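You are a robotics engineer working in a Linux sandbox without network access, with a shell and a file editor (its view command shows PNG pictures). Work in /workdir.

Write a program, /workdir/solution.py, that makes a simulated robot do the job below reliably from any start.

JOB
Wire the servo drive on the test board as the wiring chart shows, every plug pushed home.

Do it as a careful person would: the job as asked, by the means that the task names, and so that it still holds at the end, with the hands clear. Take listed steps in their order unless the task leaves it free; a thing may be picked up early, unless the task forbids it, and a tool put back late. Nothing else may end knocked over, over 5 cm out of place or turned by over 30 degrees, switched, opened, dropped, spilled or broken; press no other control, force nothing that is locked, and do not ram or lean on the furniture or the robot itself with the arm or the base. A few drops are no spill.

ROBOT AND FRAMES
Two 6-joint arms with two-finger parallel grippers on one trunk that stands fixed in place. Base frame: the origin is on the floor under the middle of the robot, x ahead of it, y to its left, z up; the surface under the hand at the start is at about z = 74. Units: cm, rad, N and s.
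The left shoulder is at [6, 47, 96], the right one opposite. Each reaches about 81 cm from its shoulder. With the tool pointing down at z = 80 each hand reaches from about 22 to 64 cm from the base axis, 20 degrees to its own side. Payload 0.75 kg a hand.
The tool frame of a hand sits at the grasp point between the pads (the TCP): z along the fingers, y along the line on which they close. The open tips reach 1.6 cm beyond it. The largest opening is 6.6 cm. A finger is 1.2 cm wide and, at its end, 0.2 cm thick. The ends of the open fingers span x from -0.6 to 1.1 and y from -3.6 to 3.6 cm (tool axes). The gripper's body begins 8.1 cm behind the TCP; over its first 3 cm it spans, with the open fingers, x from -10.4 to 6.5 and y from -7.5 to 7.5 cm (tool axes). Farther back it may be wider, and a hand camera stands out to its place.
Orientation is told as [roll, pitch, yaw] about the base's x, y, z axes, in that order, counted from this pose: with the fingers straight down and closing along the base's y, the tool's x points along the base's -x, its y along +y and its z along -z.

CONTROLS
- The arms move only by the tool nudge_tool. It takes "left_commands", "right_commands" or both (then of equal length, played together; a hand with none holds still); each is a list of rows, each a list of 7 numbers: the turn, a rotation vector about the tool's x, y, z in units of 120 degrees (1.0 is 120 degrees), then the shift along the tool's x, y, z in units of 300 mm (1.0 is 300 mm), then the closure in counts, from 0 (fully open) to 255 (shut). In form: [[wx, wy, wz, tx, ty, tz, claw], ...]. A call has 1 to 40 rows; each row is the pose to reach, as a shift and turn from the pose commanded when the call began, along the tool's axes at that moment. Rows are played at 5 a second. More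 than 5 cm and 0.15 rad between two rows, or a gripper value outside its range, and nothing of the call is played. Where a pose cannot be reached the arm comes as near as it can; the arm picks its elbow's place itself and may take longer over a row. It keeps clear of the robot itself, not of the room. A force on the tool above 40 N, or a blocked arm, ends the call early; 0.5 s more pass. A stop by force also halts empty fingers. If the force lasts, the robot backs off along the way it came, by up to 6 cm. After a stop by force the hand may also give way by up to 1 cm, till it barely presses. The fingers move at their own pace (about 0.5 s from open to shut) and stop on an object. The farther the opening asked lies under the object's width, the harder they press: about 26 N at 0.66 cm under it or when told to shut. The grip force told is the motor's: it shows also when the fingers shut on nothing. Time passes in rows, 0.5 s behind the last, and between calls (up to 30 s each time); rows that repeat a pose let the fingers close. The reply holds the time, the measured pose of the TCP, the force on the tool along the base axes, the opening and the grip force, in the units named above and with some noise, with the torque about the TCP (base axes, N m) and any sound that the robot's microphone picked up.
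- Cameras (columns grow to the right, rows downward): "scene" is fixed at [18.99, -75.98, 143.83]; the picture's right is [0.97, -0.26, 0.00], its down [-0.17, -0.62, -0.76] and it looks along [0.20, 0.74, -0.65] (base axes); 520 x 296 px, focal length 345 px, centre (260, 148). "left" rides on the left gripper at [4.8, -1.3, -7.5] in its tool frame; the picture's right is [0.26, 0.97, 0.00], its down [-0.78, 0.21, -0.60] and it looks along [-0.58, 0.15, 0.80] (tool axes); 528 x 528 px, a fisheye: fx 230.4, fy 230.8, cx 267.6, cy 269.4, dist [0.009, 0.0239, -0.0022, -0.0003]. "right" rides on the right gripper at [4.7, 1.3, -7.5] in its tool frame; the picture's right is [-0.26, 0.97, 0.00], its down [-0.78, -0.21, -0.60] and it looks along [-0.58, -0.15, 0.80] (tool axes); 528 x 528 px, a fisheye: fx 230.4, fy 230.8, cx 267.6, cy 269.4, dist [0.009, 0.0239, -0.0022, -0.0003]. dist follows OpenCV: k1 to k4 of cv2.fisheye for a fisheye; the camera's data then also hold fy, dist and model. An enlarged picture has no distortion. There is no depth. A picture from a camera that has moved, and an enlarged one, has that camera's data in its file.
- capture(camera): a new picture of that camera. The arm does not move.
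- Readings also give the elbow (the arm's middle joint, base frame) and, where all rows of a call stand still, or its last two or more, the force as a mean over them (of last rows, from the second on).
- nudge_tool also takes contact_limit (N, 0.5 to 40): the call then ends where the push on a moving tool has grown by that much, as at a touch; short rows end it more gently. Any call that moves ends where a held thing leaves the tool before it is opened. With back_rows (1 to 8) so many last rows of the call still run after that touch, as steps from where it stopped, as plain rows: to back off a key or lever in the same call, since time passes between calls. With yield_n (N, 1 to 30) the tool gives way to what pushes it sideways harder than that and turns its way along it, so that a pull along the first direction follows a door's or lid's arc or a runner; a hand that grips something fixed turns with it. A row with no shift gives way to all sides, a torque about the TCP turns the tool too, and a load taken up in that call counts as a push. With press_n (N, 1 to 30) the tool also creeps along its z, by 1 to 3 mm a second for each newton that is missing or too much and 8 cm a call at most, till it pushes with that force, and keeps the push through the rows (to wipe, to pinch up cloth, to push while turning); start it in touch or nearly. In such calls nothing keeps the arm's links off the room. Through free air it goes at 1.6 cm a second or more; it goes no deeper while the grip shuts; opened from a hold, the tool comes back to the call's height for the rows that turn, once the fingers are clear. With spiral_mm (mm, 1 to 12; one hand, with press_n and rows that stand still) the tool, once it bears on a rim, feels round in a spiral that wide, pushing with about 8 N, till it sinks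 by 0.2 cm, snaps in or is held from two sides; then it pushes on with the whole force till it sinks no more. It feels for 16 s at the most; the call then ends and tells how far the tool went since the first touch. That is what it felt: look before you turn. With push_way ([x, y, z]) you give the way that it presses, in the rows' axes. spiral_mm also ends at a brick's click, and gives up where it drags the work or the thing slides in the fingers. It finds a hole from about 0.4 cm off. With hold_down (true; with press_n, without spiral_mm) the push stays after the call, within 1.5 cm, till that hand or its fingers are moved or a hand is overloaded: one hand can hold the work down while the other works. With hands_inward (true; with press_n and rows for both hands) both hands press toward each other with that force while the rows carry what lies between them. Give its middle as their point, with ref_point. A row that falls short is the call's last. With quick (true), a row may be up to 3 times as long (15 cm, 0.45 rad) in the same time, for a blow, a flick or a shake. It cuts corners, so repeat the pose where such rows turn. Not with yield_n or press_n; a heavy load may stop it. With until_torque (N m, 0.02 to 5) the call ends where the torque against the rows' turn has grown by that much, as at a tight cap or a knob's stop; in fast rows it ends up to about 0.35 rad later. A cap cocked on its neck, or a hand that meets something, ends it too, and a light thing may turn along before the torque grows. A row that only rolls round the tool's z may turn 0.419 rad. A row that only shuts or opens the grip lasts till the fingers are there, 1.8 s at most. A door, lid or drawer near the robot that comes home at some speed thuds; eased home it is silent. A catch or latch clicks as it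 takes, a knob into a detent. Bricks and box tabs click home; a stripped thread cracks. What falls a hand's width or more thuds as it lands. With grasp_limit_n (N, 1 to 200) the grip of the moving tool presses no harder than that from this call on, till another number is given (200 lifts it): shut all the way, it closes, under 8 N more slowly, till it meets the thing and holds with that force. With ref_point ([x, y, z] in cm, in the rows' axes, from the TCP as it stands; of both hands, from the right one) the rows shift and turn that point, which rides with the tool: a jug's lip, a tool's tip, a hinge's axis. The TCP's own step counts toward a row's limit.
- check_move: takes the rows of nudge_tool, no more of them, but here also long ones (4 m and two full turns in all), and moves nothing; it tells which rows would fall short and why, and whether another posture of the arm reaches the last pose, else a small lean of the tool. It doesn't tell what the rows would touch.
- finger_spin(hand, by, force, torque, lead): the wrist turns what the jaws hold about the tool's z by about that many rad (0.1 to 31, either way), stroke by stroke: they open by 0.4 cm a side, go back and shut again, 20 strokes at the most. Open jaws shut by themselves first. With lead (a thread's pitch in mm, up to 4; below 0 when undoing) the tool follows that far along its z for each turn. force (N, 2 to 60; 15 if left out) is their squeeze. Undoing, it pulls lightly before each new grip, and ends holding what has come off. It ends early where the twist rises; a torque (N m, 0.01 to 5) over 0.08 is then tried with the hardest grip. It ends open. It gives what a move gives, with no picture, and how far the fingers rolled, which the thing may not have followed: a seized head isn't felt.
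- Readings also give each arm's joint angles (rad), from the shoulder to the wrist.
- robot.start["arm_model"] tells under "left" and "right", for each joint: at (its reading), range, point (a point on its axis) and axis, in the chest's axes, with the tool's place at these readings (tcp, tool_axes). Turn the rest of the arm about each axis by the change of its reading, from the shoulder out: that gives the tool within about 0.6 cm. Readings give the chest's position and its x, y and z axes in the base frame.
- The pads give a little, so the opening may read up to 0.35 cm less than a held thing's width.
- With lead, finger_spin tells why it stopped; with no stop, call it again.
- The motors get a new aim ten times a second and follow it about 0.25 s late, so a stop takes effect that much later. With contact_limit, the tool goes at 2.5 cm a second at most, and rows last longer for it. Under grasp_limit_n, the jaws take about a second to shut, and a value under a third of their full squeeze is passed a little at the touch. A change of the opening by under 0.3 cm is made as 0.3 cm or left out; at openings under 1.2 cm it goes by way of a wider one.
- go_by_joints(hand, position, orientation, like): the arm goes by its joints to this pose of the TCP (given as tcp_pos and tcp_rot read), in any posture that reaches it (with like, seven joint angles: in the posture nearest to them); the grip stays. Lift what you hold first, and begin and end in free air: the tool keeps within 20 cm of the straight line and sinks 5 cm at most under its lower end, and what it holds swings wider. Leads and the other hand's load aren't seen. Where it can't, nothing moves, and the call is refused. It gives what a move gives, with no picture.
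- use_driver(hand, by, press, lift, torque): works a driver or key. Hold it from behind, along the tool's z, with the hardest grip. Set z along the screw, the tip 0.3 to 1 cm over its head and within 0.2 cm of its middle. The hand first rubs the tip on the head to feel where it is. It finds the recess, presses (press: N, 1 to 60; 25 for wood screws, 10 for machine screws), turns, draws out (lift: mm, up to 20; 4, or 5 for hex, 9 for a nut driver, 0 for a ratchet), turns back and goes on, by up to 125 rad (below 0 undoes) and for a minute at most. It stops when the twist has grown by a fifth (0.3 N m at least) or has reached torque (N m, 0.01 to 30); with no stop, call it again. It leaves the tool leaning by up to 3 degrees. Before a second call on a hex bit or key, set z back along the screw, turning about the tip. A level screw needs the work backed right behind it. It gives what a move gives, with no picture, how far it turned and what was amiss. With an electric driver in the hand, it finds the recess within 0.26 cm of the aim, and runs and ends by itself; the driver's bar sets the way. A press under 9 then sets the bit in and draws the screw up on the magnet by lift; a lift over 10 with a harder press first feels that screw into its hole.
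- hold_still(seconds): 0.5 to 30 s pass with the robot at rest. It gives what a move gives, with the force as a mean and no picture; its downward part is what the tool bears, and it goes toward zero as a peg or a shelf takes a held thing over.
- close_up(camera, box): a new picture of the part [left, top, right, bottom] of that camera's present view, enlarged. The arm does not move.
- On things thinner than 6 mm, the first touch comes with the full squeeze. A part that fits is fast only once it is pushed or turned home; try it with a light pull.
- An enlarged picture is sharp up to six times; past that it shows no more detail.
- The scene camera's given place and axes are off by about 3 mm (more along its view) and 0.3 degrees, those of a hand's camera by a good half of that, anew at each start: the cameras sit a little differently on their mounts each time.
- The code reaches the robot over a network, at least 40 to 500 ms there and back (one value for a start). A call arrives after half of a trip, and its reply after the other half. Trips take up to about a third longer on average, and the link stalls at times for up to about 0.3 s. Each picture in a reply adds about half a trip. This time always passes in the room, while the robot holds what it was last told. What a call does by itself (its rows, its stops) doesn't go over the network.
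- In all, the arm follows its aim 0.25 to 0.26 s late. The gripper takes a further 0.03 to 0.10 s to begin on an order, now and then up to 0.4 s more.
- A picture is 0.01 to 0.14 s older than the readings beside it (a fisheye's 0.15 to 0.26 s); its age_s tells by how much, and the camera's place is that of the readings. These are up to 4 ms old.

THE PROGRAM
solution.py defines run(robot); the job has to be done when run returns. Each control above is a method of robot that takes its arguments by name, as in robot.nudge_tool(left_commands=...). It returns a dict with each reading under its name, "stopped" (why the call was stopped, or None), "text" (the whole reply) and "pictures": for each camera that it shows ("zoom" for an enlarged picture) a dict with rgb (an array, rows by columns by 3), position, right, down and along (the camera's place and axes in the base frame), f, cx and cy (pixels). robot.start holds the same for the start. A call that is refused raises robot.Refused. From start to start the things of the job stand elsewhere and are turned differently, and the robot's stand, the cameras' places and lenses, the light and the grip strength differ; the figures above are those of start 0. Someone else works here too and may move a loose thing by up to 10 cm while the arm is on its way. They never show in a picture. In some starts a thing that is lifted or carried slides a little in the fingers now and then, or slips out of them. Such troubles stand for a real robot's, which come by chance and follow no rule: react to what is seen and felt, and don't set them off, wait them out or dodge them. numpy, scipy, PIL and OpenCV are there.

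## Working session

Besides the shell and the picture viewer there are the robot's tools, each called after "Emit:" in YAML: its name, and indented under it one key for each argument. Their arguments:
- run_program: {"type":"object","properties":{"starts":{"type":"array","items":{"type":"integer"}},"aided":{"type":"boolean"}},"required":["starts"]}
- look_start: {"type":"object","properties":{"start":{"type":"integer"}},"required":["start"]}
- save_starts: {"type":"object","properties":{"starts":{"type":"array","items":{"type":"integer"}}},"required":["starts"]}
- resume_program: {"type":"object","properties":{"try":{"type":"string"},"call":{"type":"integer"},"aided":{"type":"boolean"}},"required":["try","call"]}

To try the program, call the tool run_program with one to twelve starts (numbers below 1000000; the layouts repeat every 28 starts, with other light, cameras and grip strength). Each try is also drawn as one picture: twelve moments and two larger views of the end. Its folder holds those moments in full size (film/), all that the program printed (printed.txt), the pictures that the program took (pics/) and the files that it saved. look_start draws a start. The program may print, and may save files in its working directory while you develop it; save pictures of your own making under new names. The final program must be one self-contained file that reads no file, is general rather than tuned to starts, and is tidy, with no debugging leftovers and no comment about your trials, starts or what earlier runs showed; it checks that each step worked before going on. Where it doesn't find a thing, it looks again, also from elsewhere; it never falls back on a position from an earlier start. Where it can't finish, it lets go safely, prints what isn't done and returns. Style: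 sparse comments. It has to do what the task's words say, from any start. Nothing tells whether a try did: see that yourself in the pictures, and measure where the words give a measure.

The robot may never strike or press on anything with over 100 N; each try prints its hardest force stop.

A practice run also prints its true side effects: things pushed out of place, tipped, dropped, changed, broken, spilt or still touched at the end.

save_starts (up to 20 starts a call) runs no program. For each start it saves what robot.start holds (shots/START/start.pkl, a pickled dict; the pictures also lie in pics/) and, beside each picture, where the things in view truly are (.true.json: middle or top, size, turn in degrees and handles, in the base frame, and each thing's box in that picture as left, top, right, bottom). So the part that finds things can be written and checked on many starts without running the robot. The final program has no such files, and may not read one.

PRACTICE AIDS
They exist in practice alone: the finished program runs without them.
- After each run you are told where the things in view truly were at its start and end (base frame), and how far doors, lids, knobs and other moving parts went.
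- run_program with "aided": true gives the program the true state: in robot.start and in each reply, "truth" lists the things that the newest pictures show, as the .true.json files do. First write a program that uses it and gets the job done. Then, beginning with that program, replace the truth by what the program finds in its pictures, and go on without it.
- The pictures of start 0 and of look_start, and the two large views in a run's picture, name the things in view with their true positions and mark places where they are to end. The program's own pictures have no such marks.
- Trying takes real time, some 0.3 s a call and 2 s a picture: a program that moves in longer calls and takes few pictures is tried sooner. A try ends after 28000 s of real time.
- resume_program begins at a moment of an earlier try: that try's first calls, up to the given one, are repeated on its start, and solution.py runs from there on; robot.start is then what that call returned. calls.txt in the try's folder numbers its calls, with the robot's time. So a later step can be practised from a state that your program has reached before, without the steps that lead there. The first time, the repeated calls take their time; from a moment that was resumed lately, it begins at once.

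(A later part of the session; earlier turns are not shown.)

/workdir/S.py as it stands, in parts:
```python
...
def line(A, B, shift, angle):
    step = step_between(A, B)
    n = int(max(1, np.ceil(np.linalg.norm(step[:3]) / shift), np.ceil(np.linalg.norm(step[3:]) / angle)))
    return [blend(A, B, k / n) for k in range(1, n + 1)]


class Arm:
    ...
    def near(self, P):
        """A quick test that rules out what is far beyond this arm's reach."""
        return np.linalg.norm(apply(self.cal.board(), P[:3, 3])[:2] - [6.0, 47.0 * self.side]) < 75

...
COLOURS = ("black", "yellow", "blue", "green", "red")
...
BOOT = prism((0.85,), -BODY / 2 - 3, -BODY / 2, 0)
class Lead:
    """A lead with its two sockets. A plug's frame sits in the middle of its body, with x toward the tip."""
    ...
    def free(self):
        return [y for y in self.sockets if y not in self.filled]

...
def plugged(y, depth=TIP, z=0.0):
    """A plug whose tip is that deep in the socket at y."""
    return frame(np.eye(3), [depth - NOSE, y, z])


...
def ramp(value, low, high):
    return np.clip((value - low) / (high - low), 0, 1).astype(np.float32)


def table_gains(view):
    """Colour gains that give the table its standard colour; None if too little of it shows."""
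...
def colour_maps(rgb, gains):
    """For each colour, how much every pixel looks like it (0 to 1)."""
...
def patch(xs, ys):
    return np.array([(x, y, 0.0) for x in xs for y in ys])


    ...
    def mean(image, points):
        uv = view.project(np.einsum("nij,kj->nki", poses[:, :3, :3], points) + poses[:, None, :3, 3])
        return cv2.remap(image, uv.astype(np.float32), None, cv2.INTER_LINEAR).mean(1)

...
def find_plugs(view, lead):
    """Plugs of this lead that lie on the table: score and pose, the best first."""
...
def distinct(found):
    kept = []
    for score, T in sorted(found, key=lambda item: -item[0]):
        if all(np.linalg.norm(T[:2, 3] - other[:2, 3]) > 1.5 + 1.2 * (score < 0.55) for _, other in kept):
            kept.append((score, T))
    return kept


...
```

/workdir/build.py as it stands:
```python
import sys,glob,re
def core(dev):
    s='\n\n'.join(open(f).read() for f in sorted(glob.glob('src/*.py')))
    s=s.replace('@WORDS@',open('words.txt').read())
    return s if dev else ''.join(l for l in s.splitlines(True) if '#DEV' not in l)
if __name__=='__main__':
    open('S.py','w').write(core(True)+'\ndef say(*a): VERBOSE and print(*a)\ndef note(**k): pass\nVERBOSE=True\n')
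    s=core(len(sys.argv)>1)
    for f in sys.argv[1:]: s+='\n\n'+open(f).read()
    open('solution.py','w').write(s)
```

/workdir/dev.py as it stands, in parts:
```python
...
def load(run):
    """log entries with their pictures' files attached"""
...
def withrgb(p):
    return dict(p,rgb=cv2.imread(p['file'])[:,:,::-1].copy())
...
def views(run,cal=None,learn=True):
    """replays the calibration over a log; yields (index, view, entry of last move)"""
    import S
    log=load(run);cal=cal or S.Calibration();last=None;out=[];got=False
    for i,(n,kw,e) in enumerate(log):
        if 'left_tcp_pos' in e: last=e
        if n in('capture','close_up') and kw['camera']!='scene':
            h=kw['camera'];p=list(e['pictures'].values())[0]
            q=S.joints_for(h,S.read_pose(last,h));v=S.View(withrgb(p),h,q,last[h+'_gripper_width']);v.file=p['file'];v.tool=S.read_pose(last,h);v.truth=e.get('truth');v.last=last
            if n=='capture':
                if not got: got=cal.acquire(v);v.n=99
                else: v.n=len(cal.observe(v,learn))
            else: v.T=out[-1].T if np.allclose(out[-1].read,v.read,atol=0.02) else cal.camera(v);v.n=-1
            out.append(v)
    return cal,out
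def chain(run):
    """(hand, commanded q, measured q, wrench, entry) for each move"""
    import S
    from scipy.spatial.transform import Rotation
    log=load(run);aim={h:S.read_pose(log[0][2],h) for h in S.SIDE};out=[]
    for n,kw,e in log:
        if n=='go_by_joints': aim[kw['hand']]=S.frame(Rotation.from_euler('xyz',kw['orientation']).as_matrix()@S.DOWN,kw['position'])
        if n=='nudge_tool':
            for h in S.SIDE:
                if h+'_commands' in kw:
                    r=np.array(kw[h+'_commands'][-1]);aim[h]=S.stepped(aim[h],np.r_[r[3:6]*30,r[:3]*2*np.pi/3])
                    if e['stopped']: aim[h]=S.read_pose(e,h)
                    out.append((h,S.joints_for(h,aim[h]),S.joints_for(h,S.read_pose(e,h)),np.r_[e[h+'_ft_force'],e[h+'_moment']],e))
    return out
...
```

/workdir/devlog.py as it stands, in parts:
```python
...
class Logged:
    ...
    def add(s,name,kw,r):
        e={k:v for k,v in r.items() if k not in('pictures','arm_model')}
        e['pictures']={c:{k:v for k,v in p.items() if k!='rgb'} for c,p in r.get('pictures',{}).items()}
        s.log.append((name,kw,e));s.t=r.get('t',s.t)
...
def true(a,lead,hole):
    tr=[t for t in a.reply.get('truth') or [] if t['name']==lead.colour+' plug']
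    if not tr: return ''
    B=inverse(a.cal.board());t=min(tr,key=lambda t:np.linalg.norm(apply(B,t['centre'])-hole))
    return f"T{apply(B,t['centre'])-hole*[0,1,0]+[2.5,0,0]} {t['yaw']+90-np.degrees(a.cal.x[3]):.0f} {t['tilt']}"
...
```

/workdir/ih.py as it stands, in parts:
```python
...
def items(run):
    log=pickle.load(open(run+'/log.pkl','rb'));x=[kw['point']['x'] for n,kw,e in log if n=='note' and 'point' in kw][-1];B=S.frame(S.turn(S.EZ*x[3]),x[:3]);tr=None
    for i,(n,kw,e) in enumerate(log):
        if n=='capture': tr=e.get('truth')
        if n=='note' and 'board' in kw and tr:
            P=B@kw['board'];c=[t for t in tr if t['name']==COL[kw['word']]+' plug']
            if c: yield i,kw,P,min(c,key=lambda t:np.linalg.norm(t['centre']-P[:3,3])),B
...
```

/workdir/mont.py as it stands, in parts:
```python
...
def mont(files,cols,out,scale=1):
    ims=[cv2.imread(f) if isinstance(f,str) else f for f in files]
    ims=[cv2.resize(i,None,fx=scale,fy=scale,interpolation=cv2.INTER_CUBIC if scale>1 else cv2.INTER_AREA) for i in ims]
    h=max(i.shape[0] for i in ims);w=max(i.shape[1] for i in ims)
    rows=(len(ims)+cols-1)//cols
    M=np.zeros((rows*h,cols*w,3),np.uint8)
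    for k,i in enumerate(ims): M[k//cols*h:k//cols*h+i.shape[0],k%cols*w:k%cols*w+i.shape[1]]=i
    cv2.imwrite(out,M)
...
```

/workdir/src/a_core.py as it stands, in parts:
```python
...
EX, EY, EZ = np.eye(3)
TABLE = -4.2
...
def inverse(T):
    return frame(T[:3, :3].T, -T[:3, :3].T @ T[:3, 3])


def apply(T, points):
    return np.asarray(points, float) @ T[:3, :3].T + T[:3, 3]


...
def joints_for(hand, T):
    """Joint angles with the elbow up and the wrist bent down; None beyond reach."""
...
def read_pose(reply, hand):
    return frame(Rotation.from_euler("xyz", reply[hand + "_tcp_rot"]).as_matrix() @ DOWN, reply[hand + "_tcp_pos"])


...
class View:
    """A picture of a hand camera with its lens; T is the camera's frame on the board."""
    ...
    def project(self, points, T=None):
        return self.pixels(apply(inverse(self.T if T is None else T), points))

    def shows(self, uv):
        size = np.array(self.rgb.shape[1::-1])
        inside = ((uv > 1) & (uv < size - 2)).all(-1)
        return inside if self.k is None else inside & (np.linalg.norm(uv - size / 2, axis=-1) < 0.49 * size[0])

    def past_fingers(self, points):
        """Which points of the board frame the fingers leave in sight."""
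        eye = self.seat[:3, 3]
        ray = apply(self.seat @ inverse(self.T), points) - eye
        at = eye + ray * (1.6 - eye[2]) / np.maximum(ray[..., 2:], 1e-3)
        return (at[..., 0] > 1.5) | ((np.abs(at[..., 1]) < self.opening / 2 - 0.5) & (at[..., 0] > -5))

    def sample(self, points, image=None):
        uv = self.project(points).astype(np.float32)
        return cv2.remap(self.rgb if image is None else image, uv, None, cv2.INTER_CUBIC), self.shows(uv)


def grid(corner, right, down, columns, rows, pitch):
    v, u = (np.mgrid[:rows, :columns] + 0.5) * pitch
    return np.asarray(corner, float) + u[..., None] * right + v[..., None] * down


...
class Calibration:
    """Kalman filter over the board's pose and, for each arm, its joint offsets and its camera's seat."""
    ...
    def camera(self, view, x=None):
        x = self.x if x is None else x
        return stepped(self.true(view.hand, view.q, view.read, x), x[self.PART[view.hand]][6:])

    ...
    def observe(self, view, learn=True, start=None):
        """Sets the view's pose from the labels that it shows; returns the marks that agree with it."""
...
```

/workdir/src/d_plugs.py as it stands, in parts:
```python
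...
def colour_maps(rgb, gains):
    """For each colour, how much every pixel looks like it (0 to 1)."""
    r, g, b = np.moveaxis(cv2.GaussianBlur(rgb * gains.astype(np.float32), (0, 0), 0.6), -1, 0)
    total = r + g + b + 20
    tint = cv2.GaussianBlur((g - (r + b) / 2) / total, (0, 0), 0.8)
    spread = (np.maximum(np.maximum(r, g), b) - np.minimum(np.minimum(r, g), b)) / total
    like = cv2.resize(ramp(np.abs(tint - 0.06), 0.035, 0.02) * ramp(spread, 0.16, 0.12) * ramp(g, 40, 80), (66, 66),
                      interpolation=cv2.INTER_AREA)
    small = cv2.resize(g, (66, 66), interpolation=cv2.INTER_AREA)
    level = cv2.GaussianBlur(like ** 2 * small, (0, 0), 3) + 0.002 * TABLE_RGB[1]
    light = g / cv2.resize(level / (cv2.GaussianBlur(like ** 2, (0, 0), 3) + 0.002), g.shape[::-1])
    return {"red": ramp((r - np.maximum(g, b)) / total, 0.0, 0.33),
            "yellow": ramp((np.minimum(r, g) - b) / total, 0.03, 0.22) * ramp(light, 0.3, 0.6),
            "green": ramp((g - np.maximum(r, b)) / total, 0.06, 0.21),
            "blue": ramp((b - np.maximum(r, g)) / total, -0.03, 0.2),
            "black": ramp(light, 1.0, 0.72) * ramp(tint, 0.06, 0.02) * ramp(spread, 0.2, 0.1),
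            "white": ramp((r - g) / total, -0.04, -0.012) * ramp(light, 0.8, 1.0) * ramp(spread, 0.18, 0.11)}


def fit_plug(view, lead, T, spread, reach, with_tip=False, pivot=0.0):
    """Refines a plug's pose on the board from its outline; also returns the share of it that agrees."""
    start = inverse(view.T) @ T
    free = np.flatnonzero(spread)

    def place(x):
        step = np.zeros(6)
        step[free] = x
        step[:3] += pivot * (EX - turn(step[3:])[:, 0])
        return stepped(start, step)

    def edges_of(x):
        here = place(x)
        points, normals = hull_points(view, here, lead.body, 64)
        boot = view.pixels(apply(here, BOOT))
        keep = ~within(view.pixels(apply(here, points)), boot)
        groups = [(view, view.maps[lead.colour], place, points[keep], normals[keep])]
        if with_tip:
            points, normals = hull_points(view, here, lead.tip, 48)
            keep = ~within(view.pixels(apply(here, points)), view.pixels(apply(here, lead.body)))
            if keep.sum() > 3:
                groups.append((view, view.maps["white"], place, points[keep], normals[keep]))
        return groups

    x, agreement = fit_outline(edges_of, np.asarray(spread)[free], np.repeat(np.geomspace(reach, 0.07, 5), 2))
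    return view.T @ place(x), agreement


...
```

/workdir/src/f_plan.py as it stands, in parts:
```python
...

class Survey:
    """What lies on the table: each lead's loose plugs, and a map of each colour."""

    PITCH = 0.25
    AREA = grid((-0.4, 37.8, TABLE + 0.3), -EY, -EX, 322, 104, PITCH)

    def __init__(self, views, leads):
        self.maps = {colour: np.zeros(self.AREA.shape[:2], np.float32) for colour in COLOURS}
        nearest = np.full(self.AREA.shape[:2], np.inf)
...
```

View /workdir/v/a.png

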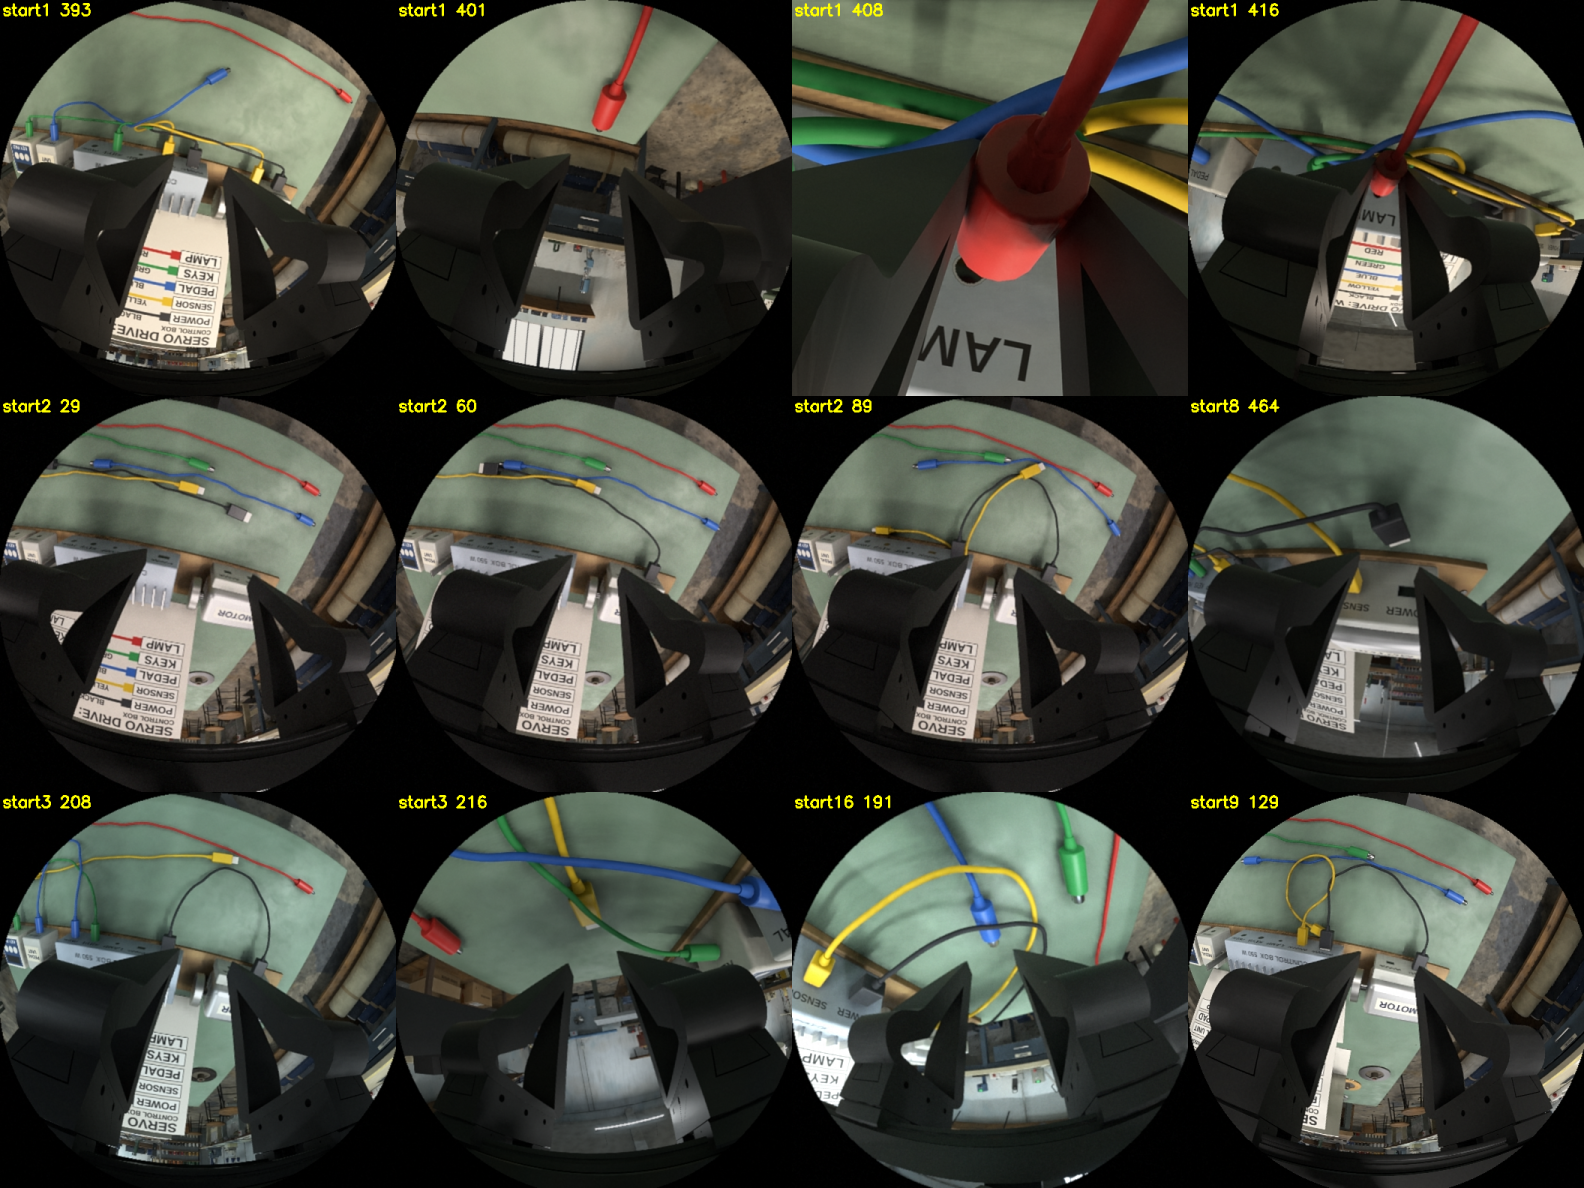

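```bash
cd /workdir && python3 - <<'E'
s=open('src/f_plan.py').read()
a=s.index('class Survey:')
open('src/f_plan.py','w').write(s[:a].rstrip()+'\n')
open('src/f_survey.py','w').write('''# ---------------------------------------------------------------- the table

def run_of(points):
    """The length of a path up to each of its points."""
    return np.r_[0, np.cumsum(np.linalg.norm(np.diff(points, axis=0), axis=1))]


class Survey:
    """What lies on the table: each lead's loose plugs, and a map of each colour."""

    PITCH = 0.25
    AREA = grid((-0.4, 37.8, TABLE + 0.3), -EY, -EX, 322, 104, PITCH)

    def __init__(self, views, leads):
        self.maps = {colour: np.zeros(self.AREA.shape[:2], np.float32) for colour in COLOURS}
        nearest = np.full(self.AREA.shape[:2], np.inf)
        for view in views:
            distance = np.linalg.norm(self.AREA - view.T[:3, 3], axis=-1)
            use = view.shows(view.project(self.AREA)) & view.past_fingers(self.AREA) & (distance < nearest)
            nearest[use] = distance[use]
            for colour in COLOURS:
                self.maps[colour][use] = np.clip(view.sample(self.AREA, view.maps[colour])[0][use], 0, 1)
            for lead in leads:
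                for y in lead.filled:
                    outline = view.project(apply(plugged(y), np.r_[1.2 * lead.body, BOOT]))
                    if view.shows(outline).all():
                        cv2.fillConvexPoly(view.maps[lead.colour], cv2.convexHull(outline.astype(np.int32)), 0)
        taken = cv2.GaussianBlur(np.max(list(self.maps.values()), axis=0), (0, 0), 0.7) > 0.45
        self.space = self.PITCH * cv2.distanceTransform((~taken).astype(np.uint8), cv2.DIST_L2, 3)
        self.plugs = {lead: distinct([found for view in views for found in find_plugs(view, lead)])[:len(lead.free())]
                      for lead in leads if lead.free()}
        self.courses = {lead: self.course(lead) for lead in self.plugs}

    def cell(self, points):
        cells = np.rint((self.AREA[0, 0, :2] - points[..., :2]) / self.PITCH).astype(int)
        return tuple(np.moveaxis(np.clip(cells, 0, np.array(self.AREA.shape[:2]) - 1), -1, 0))

    def others(self, lead):
        return np.max([image for colour, image in self.maps.items() if colour != lead.colour], axis=0)

    def follow(self, lead, start, end=None):
        """The lead's course from a point to another, or to its far end."""
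        own = ramp(self.maps[lead.colour], 0.1, 0.6)
        toll = (1 + 9 * (1 - own) ** 2 * (1 - 0.6 * ramp(self.others(lead), 0.2, 0.6))).ravel()
        index = np.arange(own.size).reshape(own.shape)
        pairs = np.concatenate([[a.ravel(), b.ravel()] for a, b in (
            (index[1:], index[:-1]), (index[:, 1:], index[:, :-1]),
            (index[1:, 1:], index[:-1, :-1]), (index[1:, :-1], index[:-1, 1:]))], axis=1)
        places, source = self.AREA.reshape(-1, 3), index[self.cell(start)]
        weights = np.linalg.norm(places[pairs[0]] - places[pairs[1]], axis=1) * toll[pairs].mean(0)
        cost, before = dijkstra(coo_matrix((weights, pairs), (own.size,) * 2), False, source, True)
        before[source] = source
        run, back = np.linalg.norm(places - places[before], axis=1), before
        for _ in range(10):
            run, back = run + run[back], back[back]
        path = [np.argmax(run - 0.3 * cost) if end is None else index[self.cell(end)]]
        while path[-1] != source:
            path.append(before[path[-1]])
        return gaussian_filter1d(places[path[::-1]], 2, axis=0, mode="nearest")

    def course(self, lead):
        """The lead from its fixed end, if it has one, to its loose end."""
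        ends = [np.array([-5.0, y, 0]) for y in lead.filled] + [P[:3, 3] for _, P in self.plugs[lead]]
        if not ends:
            thick = cv2.GaussianBlur(self.maps[lead.colour], (0, 0), 2)
            ends = [self.follow(lead, self.AREA.reshape(-1, 3)[np.argmax(thick)])[-1]]
        return self.follow(lead, *ends)

    def lies_under(self, lead, other):
        """Whether the other lead hides this one where they cross."""
        own, theirs = self.courses[lead], self.courses[other]
        crossing = own[np.linalg.norm(own[:, None] - theirs, axis=-1).min(1) < 0.3]
        shares = [self.maps[each.colour][self.cell(crossing)].sum() / (np.median(self.maps[each.colour][self.cell(course)]) + 0.01)
                  for each, course in ((lead, own), (other, theirs))]
        return shares[1] > shares[0] + 0.5

    def room(self, P):
        """How free the table is where a plug would lie at P, from 0 to 3."""
        space = np.minimum(self.space[self.cell(apply(P, patch(np.arange(-2.5, 2.6), [0])))], 3)
        return (space.min() + space.mean()) / 2

    def clutter(self, lead, P):
        cells = self.cell(apply(P, patch(np.arange(-1.5, 2.1, 0.25), np.arange(-2, 2.1, 0.25))))
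        return ramp(self.others(lead)[cells], 0.3, 0.7).mean()
''')
s=open('src/a_core.py').read()
s=s.replace('from scipy.spatial.transform import Rotation','from scipy.ndimage import gaussian_filter1d\nfrom scipy.sparse import coo_matrix\nfrom scipy.sparse.csgraph import dijkstra\nfrom scipy.spatial.transform import Rotation')
open('src/a_core.py','w').write(s)
E
python3 build.py devlog.py; cat > sv.py <<'E'
import sys,time,S
from dev import *
S.VERBOSE=False
BGR=dict(black=(90,90,90),yellow=(0,200,220),blue=(220,90,30),green=(40,190,40),red=(30,30,220))
cache={}
def getlog(r):
    r='runs/'+r.replace('s','_start')
    if r not in cache: cache[r]=load(r)
    return cache[r]
def state(r,call):
    """calibration, leads and the views after checkpoint `call`"""
    log=getlog(r);n=-1;pt=None;vs=[];last=None
    for name,kw,e in log:
        if name!='note': n+=1
        if name=='note' and 'point' in kw:
            if pt is not None: break
            if n>=call:
                pt=kw['point'];cal=S.Calibration();cal.x,cal.P=pt['x'].copy(),pt['P'].copy();gains={h:a['gains'] for h,a in zip(S.SIDE,pt['arms'])}
        if 'left_tcp_pos' in e: last=e
        if pt is not None and name=='capture':
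            h=kw['camera'];q=S.joints_for(h,S.read_pose(last,h));v=S.View(withrgb(e['pictures'][h]),h,q,last[h+'_gripper_width'])
            v.T=cal.camera(v);v.seat=S.inverse(cal.true(h,q,S.read_pose(last,h)))@v.T
            g=S.table_gains(v);gains[h]=gains[h] if g is None else g;v.maps=S.colour_maps(v.rgb,gains[h]);cal.observe(v);v.truth=last.get('truth');v.n=n;vs.append(v)
    leads=[]
    for w,c,f in pt['leads']: leads.append(S.Lead(w,c));leads[-1].filled=dict(f)
    return cal,leads,vs
def draw(sv,k=3,txt=''):
    im=np.zeros(sv.AREA.shape,np.float32)
    for c,m in sv.maps.items(): im+=m[...,None]*BGR[c]
    im=cv2.resize(np.clip(im,0,255).astype(np.uint8),None,fx=k,fy=k,interpolation=cv2.INTER_LINEAR)
    px=lambda P:(((sv.AREA[0,0,:2]-np.asarray(P)[...,:2])/sv.PITCH+.5)*k)[...,::-1].astype(np.int32)
    for l,c in sv.courses.items():
        cv2.polylines(im,[px(c)],False,(255,255,255),1);cv2.circle(im,tuple(map(int,px(c[-1]))),5,(255,0,255),1)
        for s,P in sv.plugs[l]: cv2.polylines(im,[px(S.apply(P,[[-1.6,-1,0],[1.6,-1,0],[2.6,0,0],[1.6,1,0],[-1.6,1,0]]))],True,(255,255,0),1)
    cv2.putText(im,txt,(3,im.shape[0]-6),0,0.5,(255,255,255),1);cv2.line(im,(0,0),(im.shape[1],0),(255,255,255))
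    return im,px
if __name__=='__main__':
    ims=[]
    for a in sys.argv[1:]:
        r,c=a.split(':');cal,leads,vs=state(r,int(c));t=time.time();sv=S.Survey(vs[:4],leads)
        under=' '.join(f'{l.colour[:3]}<{o.colour[:3]}' for l in sv.courses for o in sv.courses if o is not l and sv.lies_under(l,o))
        ims.append(draw(sv,3,f'{a} {under} {time.time()-t:.1f}s')[0])
    mont(ims,2,'v/a.png')
E
python3 sv.py 020s0:0 020s1:0 020s2:0 020s4:0 020s5:0 020s6:0 020s7:0 020s9:0 020s10:0 020s3:0
```

```text
(no output)
```

View /workdir/v/a.png

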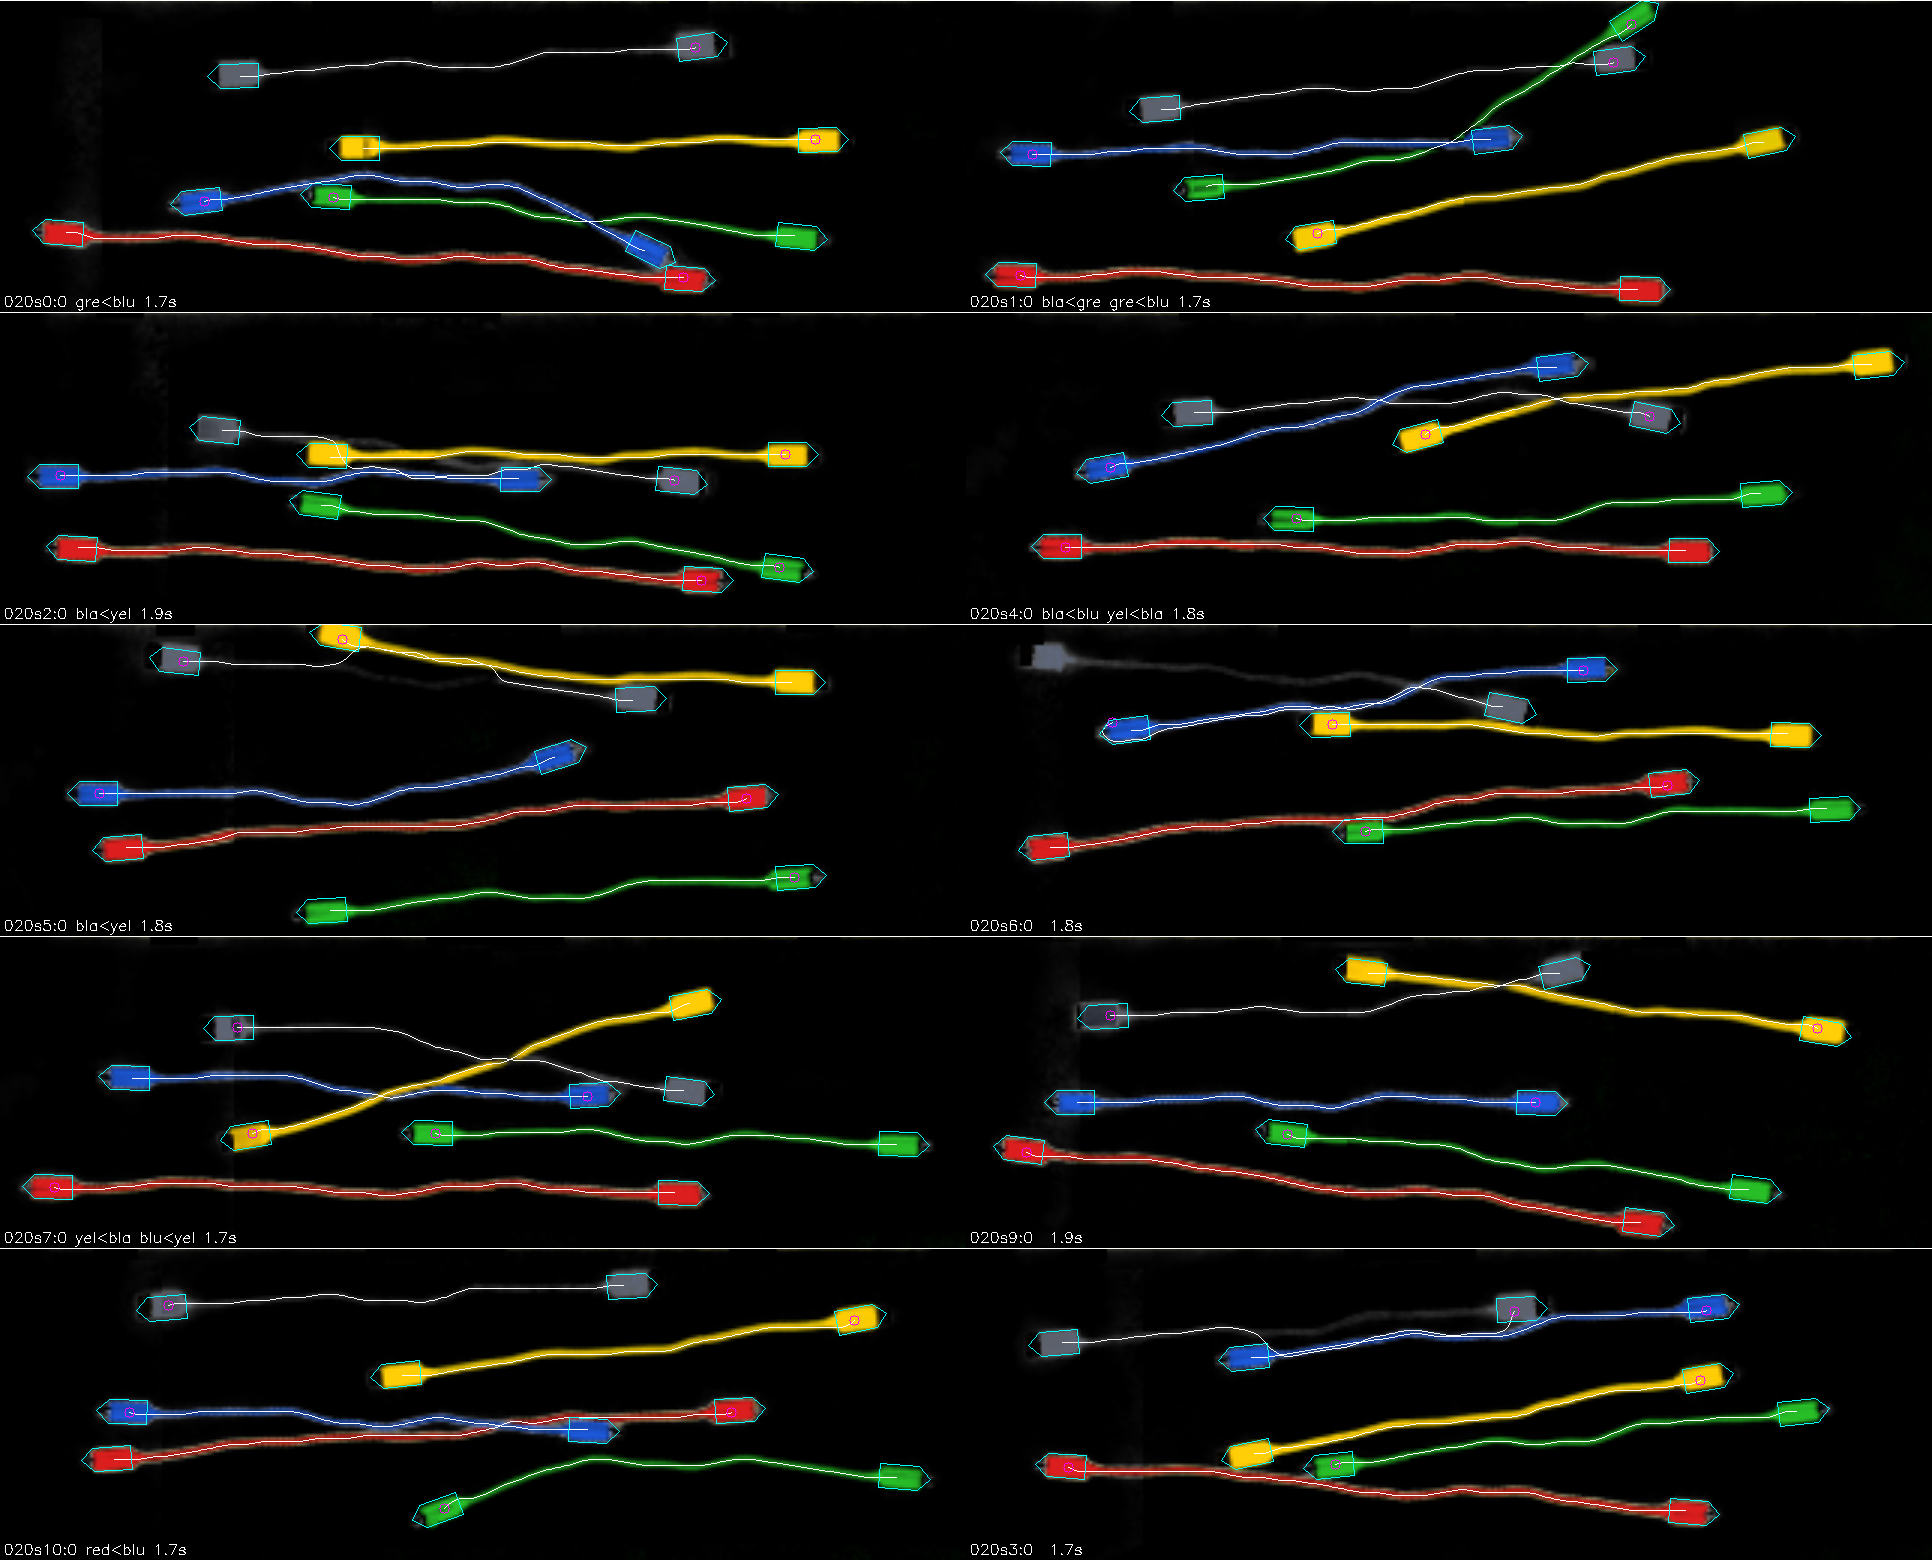

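```bash
cd /workdir && cat > sv2.py <<'E'
from sv import *
import sys
ims=[]
for a in sys.argv[1:]:
    r,c=a.split(':');cal,leads,vs=state(r,int(c));A=S.grid((-0.4,37.8,S.TABLE+0.3),-S.EY,-S.EX,644,208,0.125);im=np.zeros(A.shape,np.uint8);m=np.zeros(A.shape[:2],np.float32);near=np.full(A.shape[:2],1e9)
    for v in vs[:4]:
        d=np.linalg.norm(A-v.T[:3,3],axis=-1);use=v.shows(v.project(A))&v.past_fingers(A)&(d<near);near[use]=d[use]
        im[use]=v.sample(A)[0][use][:,::-1];m[use]=v.sample(A,v.maps.get('cord',v.maps['black']))[0][use]
    ims+=[im,cv2.cvtColor((255*np.clip(m,0,1)).astype(np.uint8),cv2.COLOR_GRAY2BGR)]
mont(ims,2,'v/a.png',1.25)
E
python3 sv2.py 020s6:0 020s5:0 020s3:0 020s9:127 020s8:454
```

```text
(no output)
```

View /workdir/v/a.png

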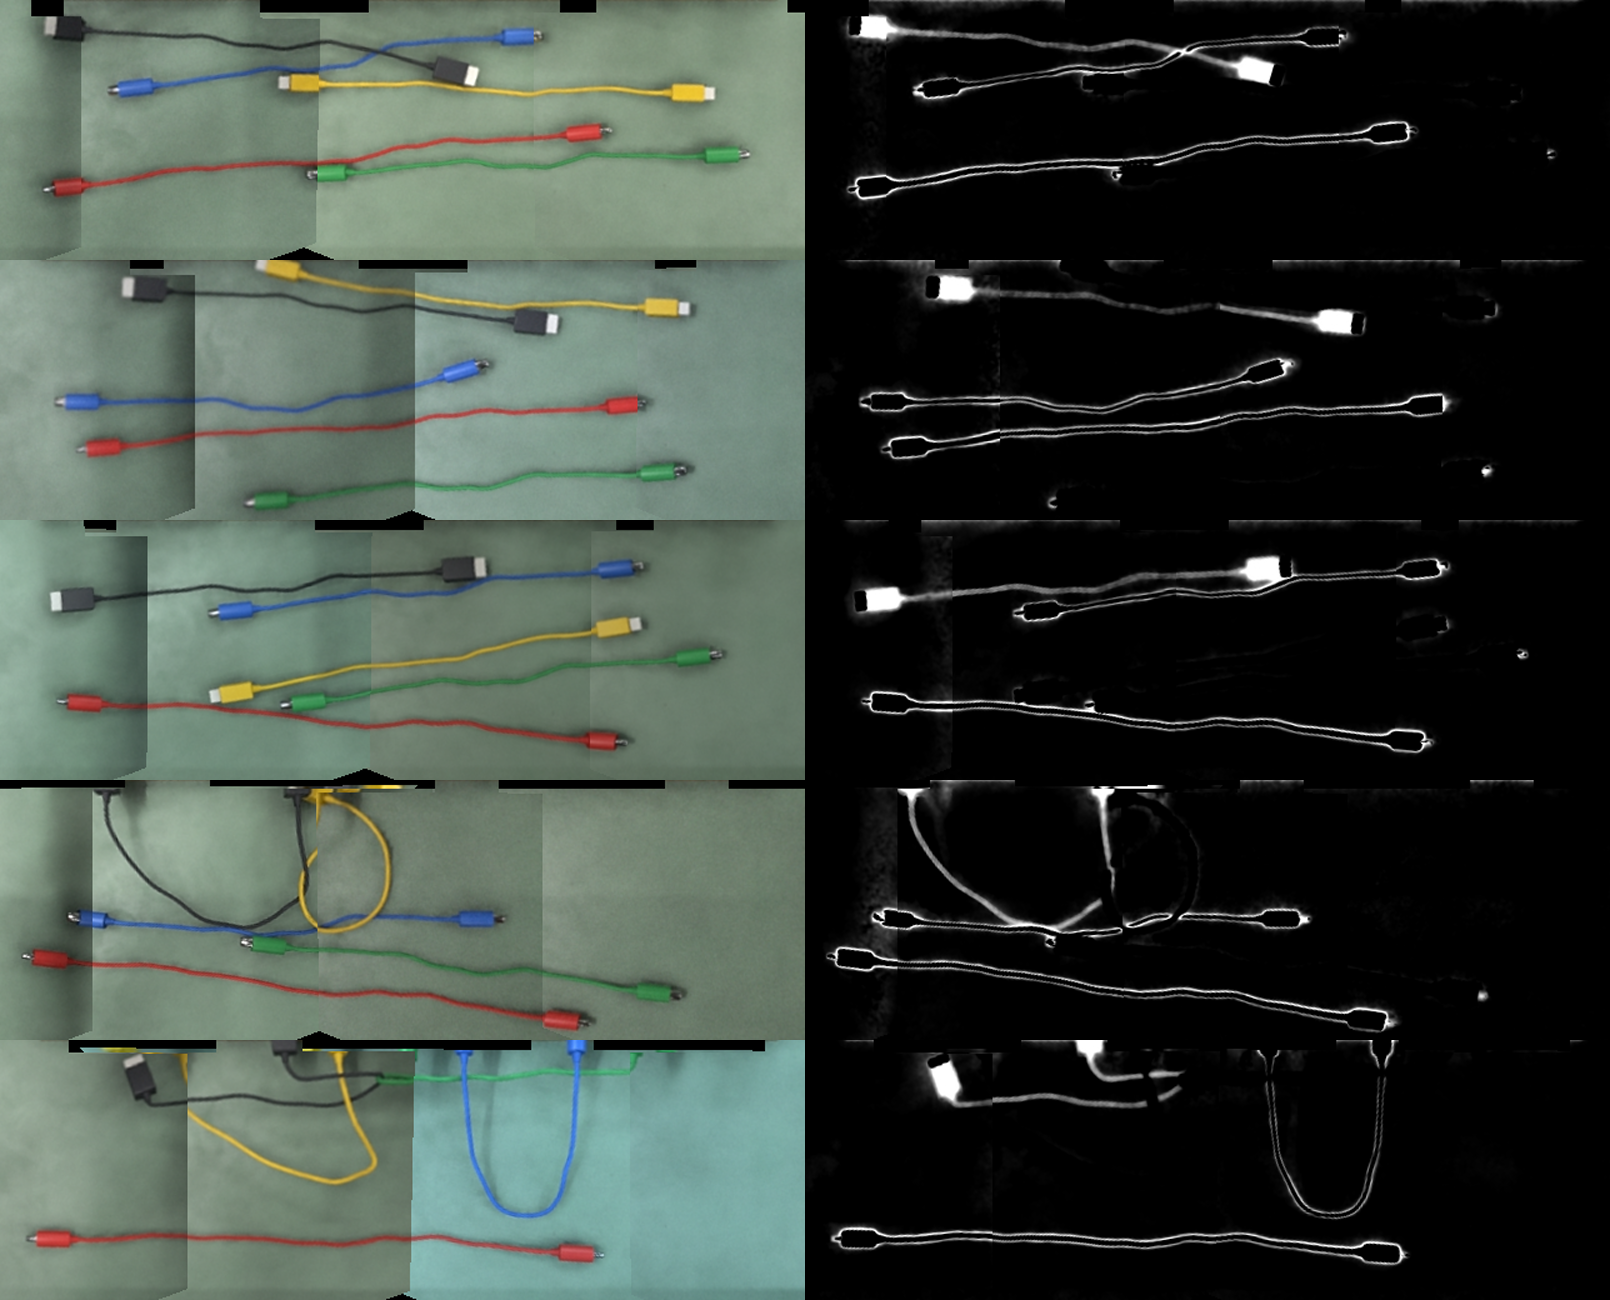

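```bash
cd /workdir && python3 - <<'E'
s=open('src/d_plugs.py').read()
s=s.replace('''    spread = (np.maximum(np.maximum(r, g), b) - np.minimum(np.minimum(r, g), b)) / total
''','''    top = np.maximum(np.maximum(r, g), b)
    spread = (top - np.minimum(np.minimum(r, g), b)) / total
''')
s=s.replace('''            "white":''','''            "black cord": ramp(light * top / (g + 1), 0.8, 0.55) * ramp(tint, 0.075, 0.05) * ramp(spread, 0.16, 0.1),
            "white":''')
s=s.replace('''def fit_plug(''','''def cord(view, colour):
    """The colour map that suits a thin cord."""
    return view.maps.get(colour + " cord", view.maps[colour])


def foreign(view, lead):
    return np.max([cord(view, colour) for colour in COLOURS if colour != lead.colour], axis=0)


def fit_plug(''')
open('src/d_plugs.py','w').write(s)
s=open('src/f_survey.py').read()
s=s.replace("view.sample(self.AREA, view.maps[colour])[0][use]","view.sample(self.AREA, cord(view, colour))[0][use]")
open('src/f_survey.py','w').write(s)
E
sed -i "s/'cord'/'black cord'/" sv2.py; python3 build.py devlog.py; python3 sv2.py 020s6:0 020s5:0 020s4:0 020s9:127 020s8:454
```

```text
(no output)
```

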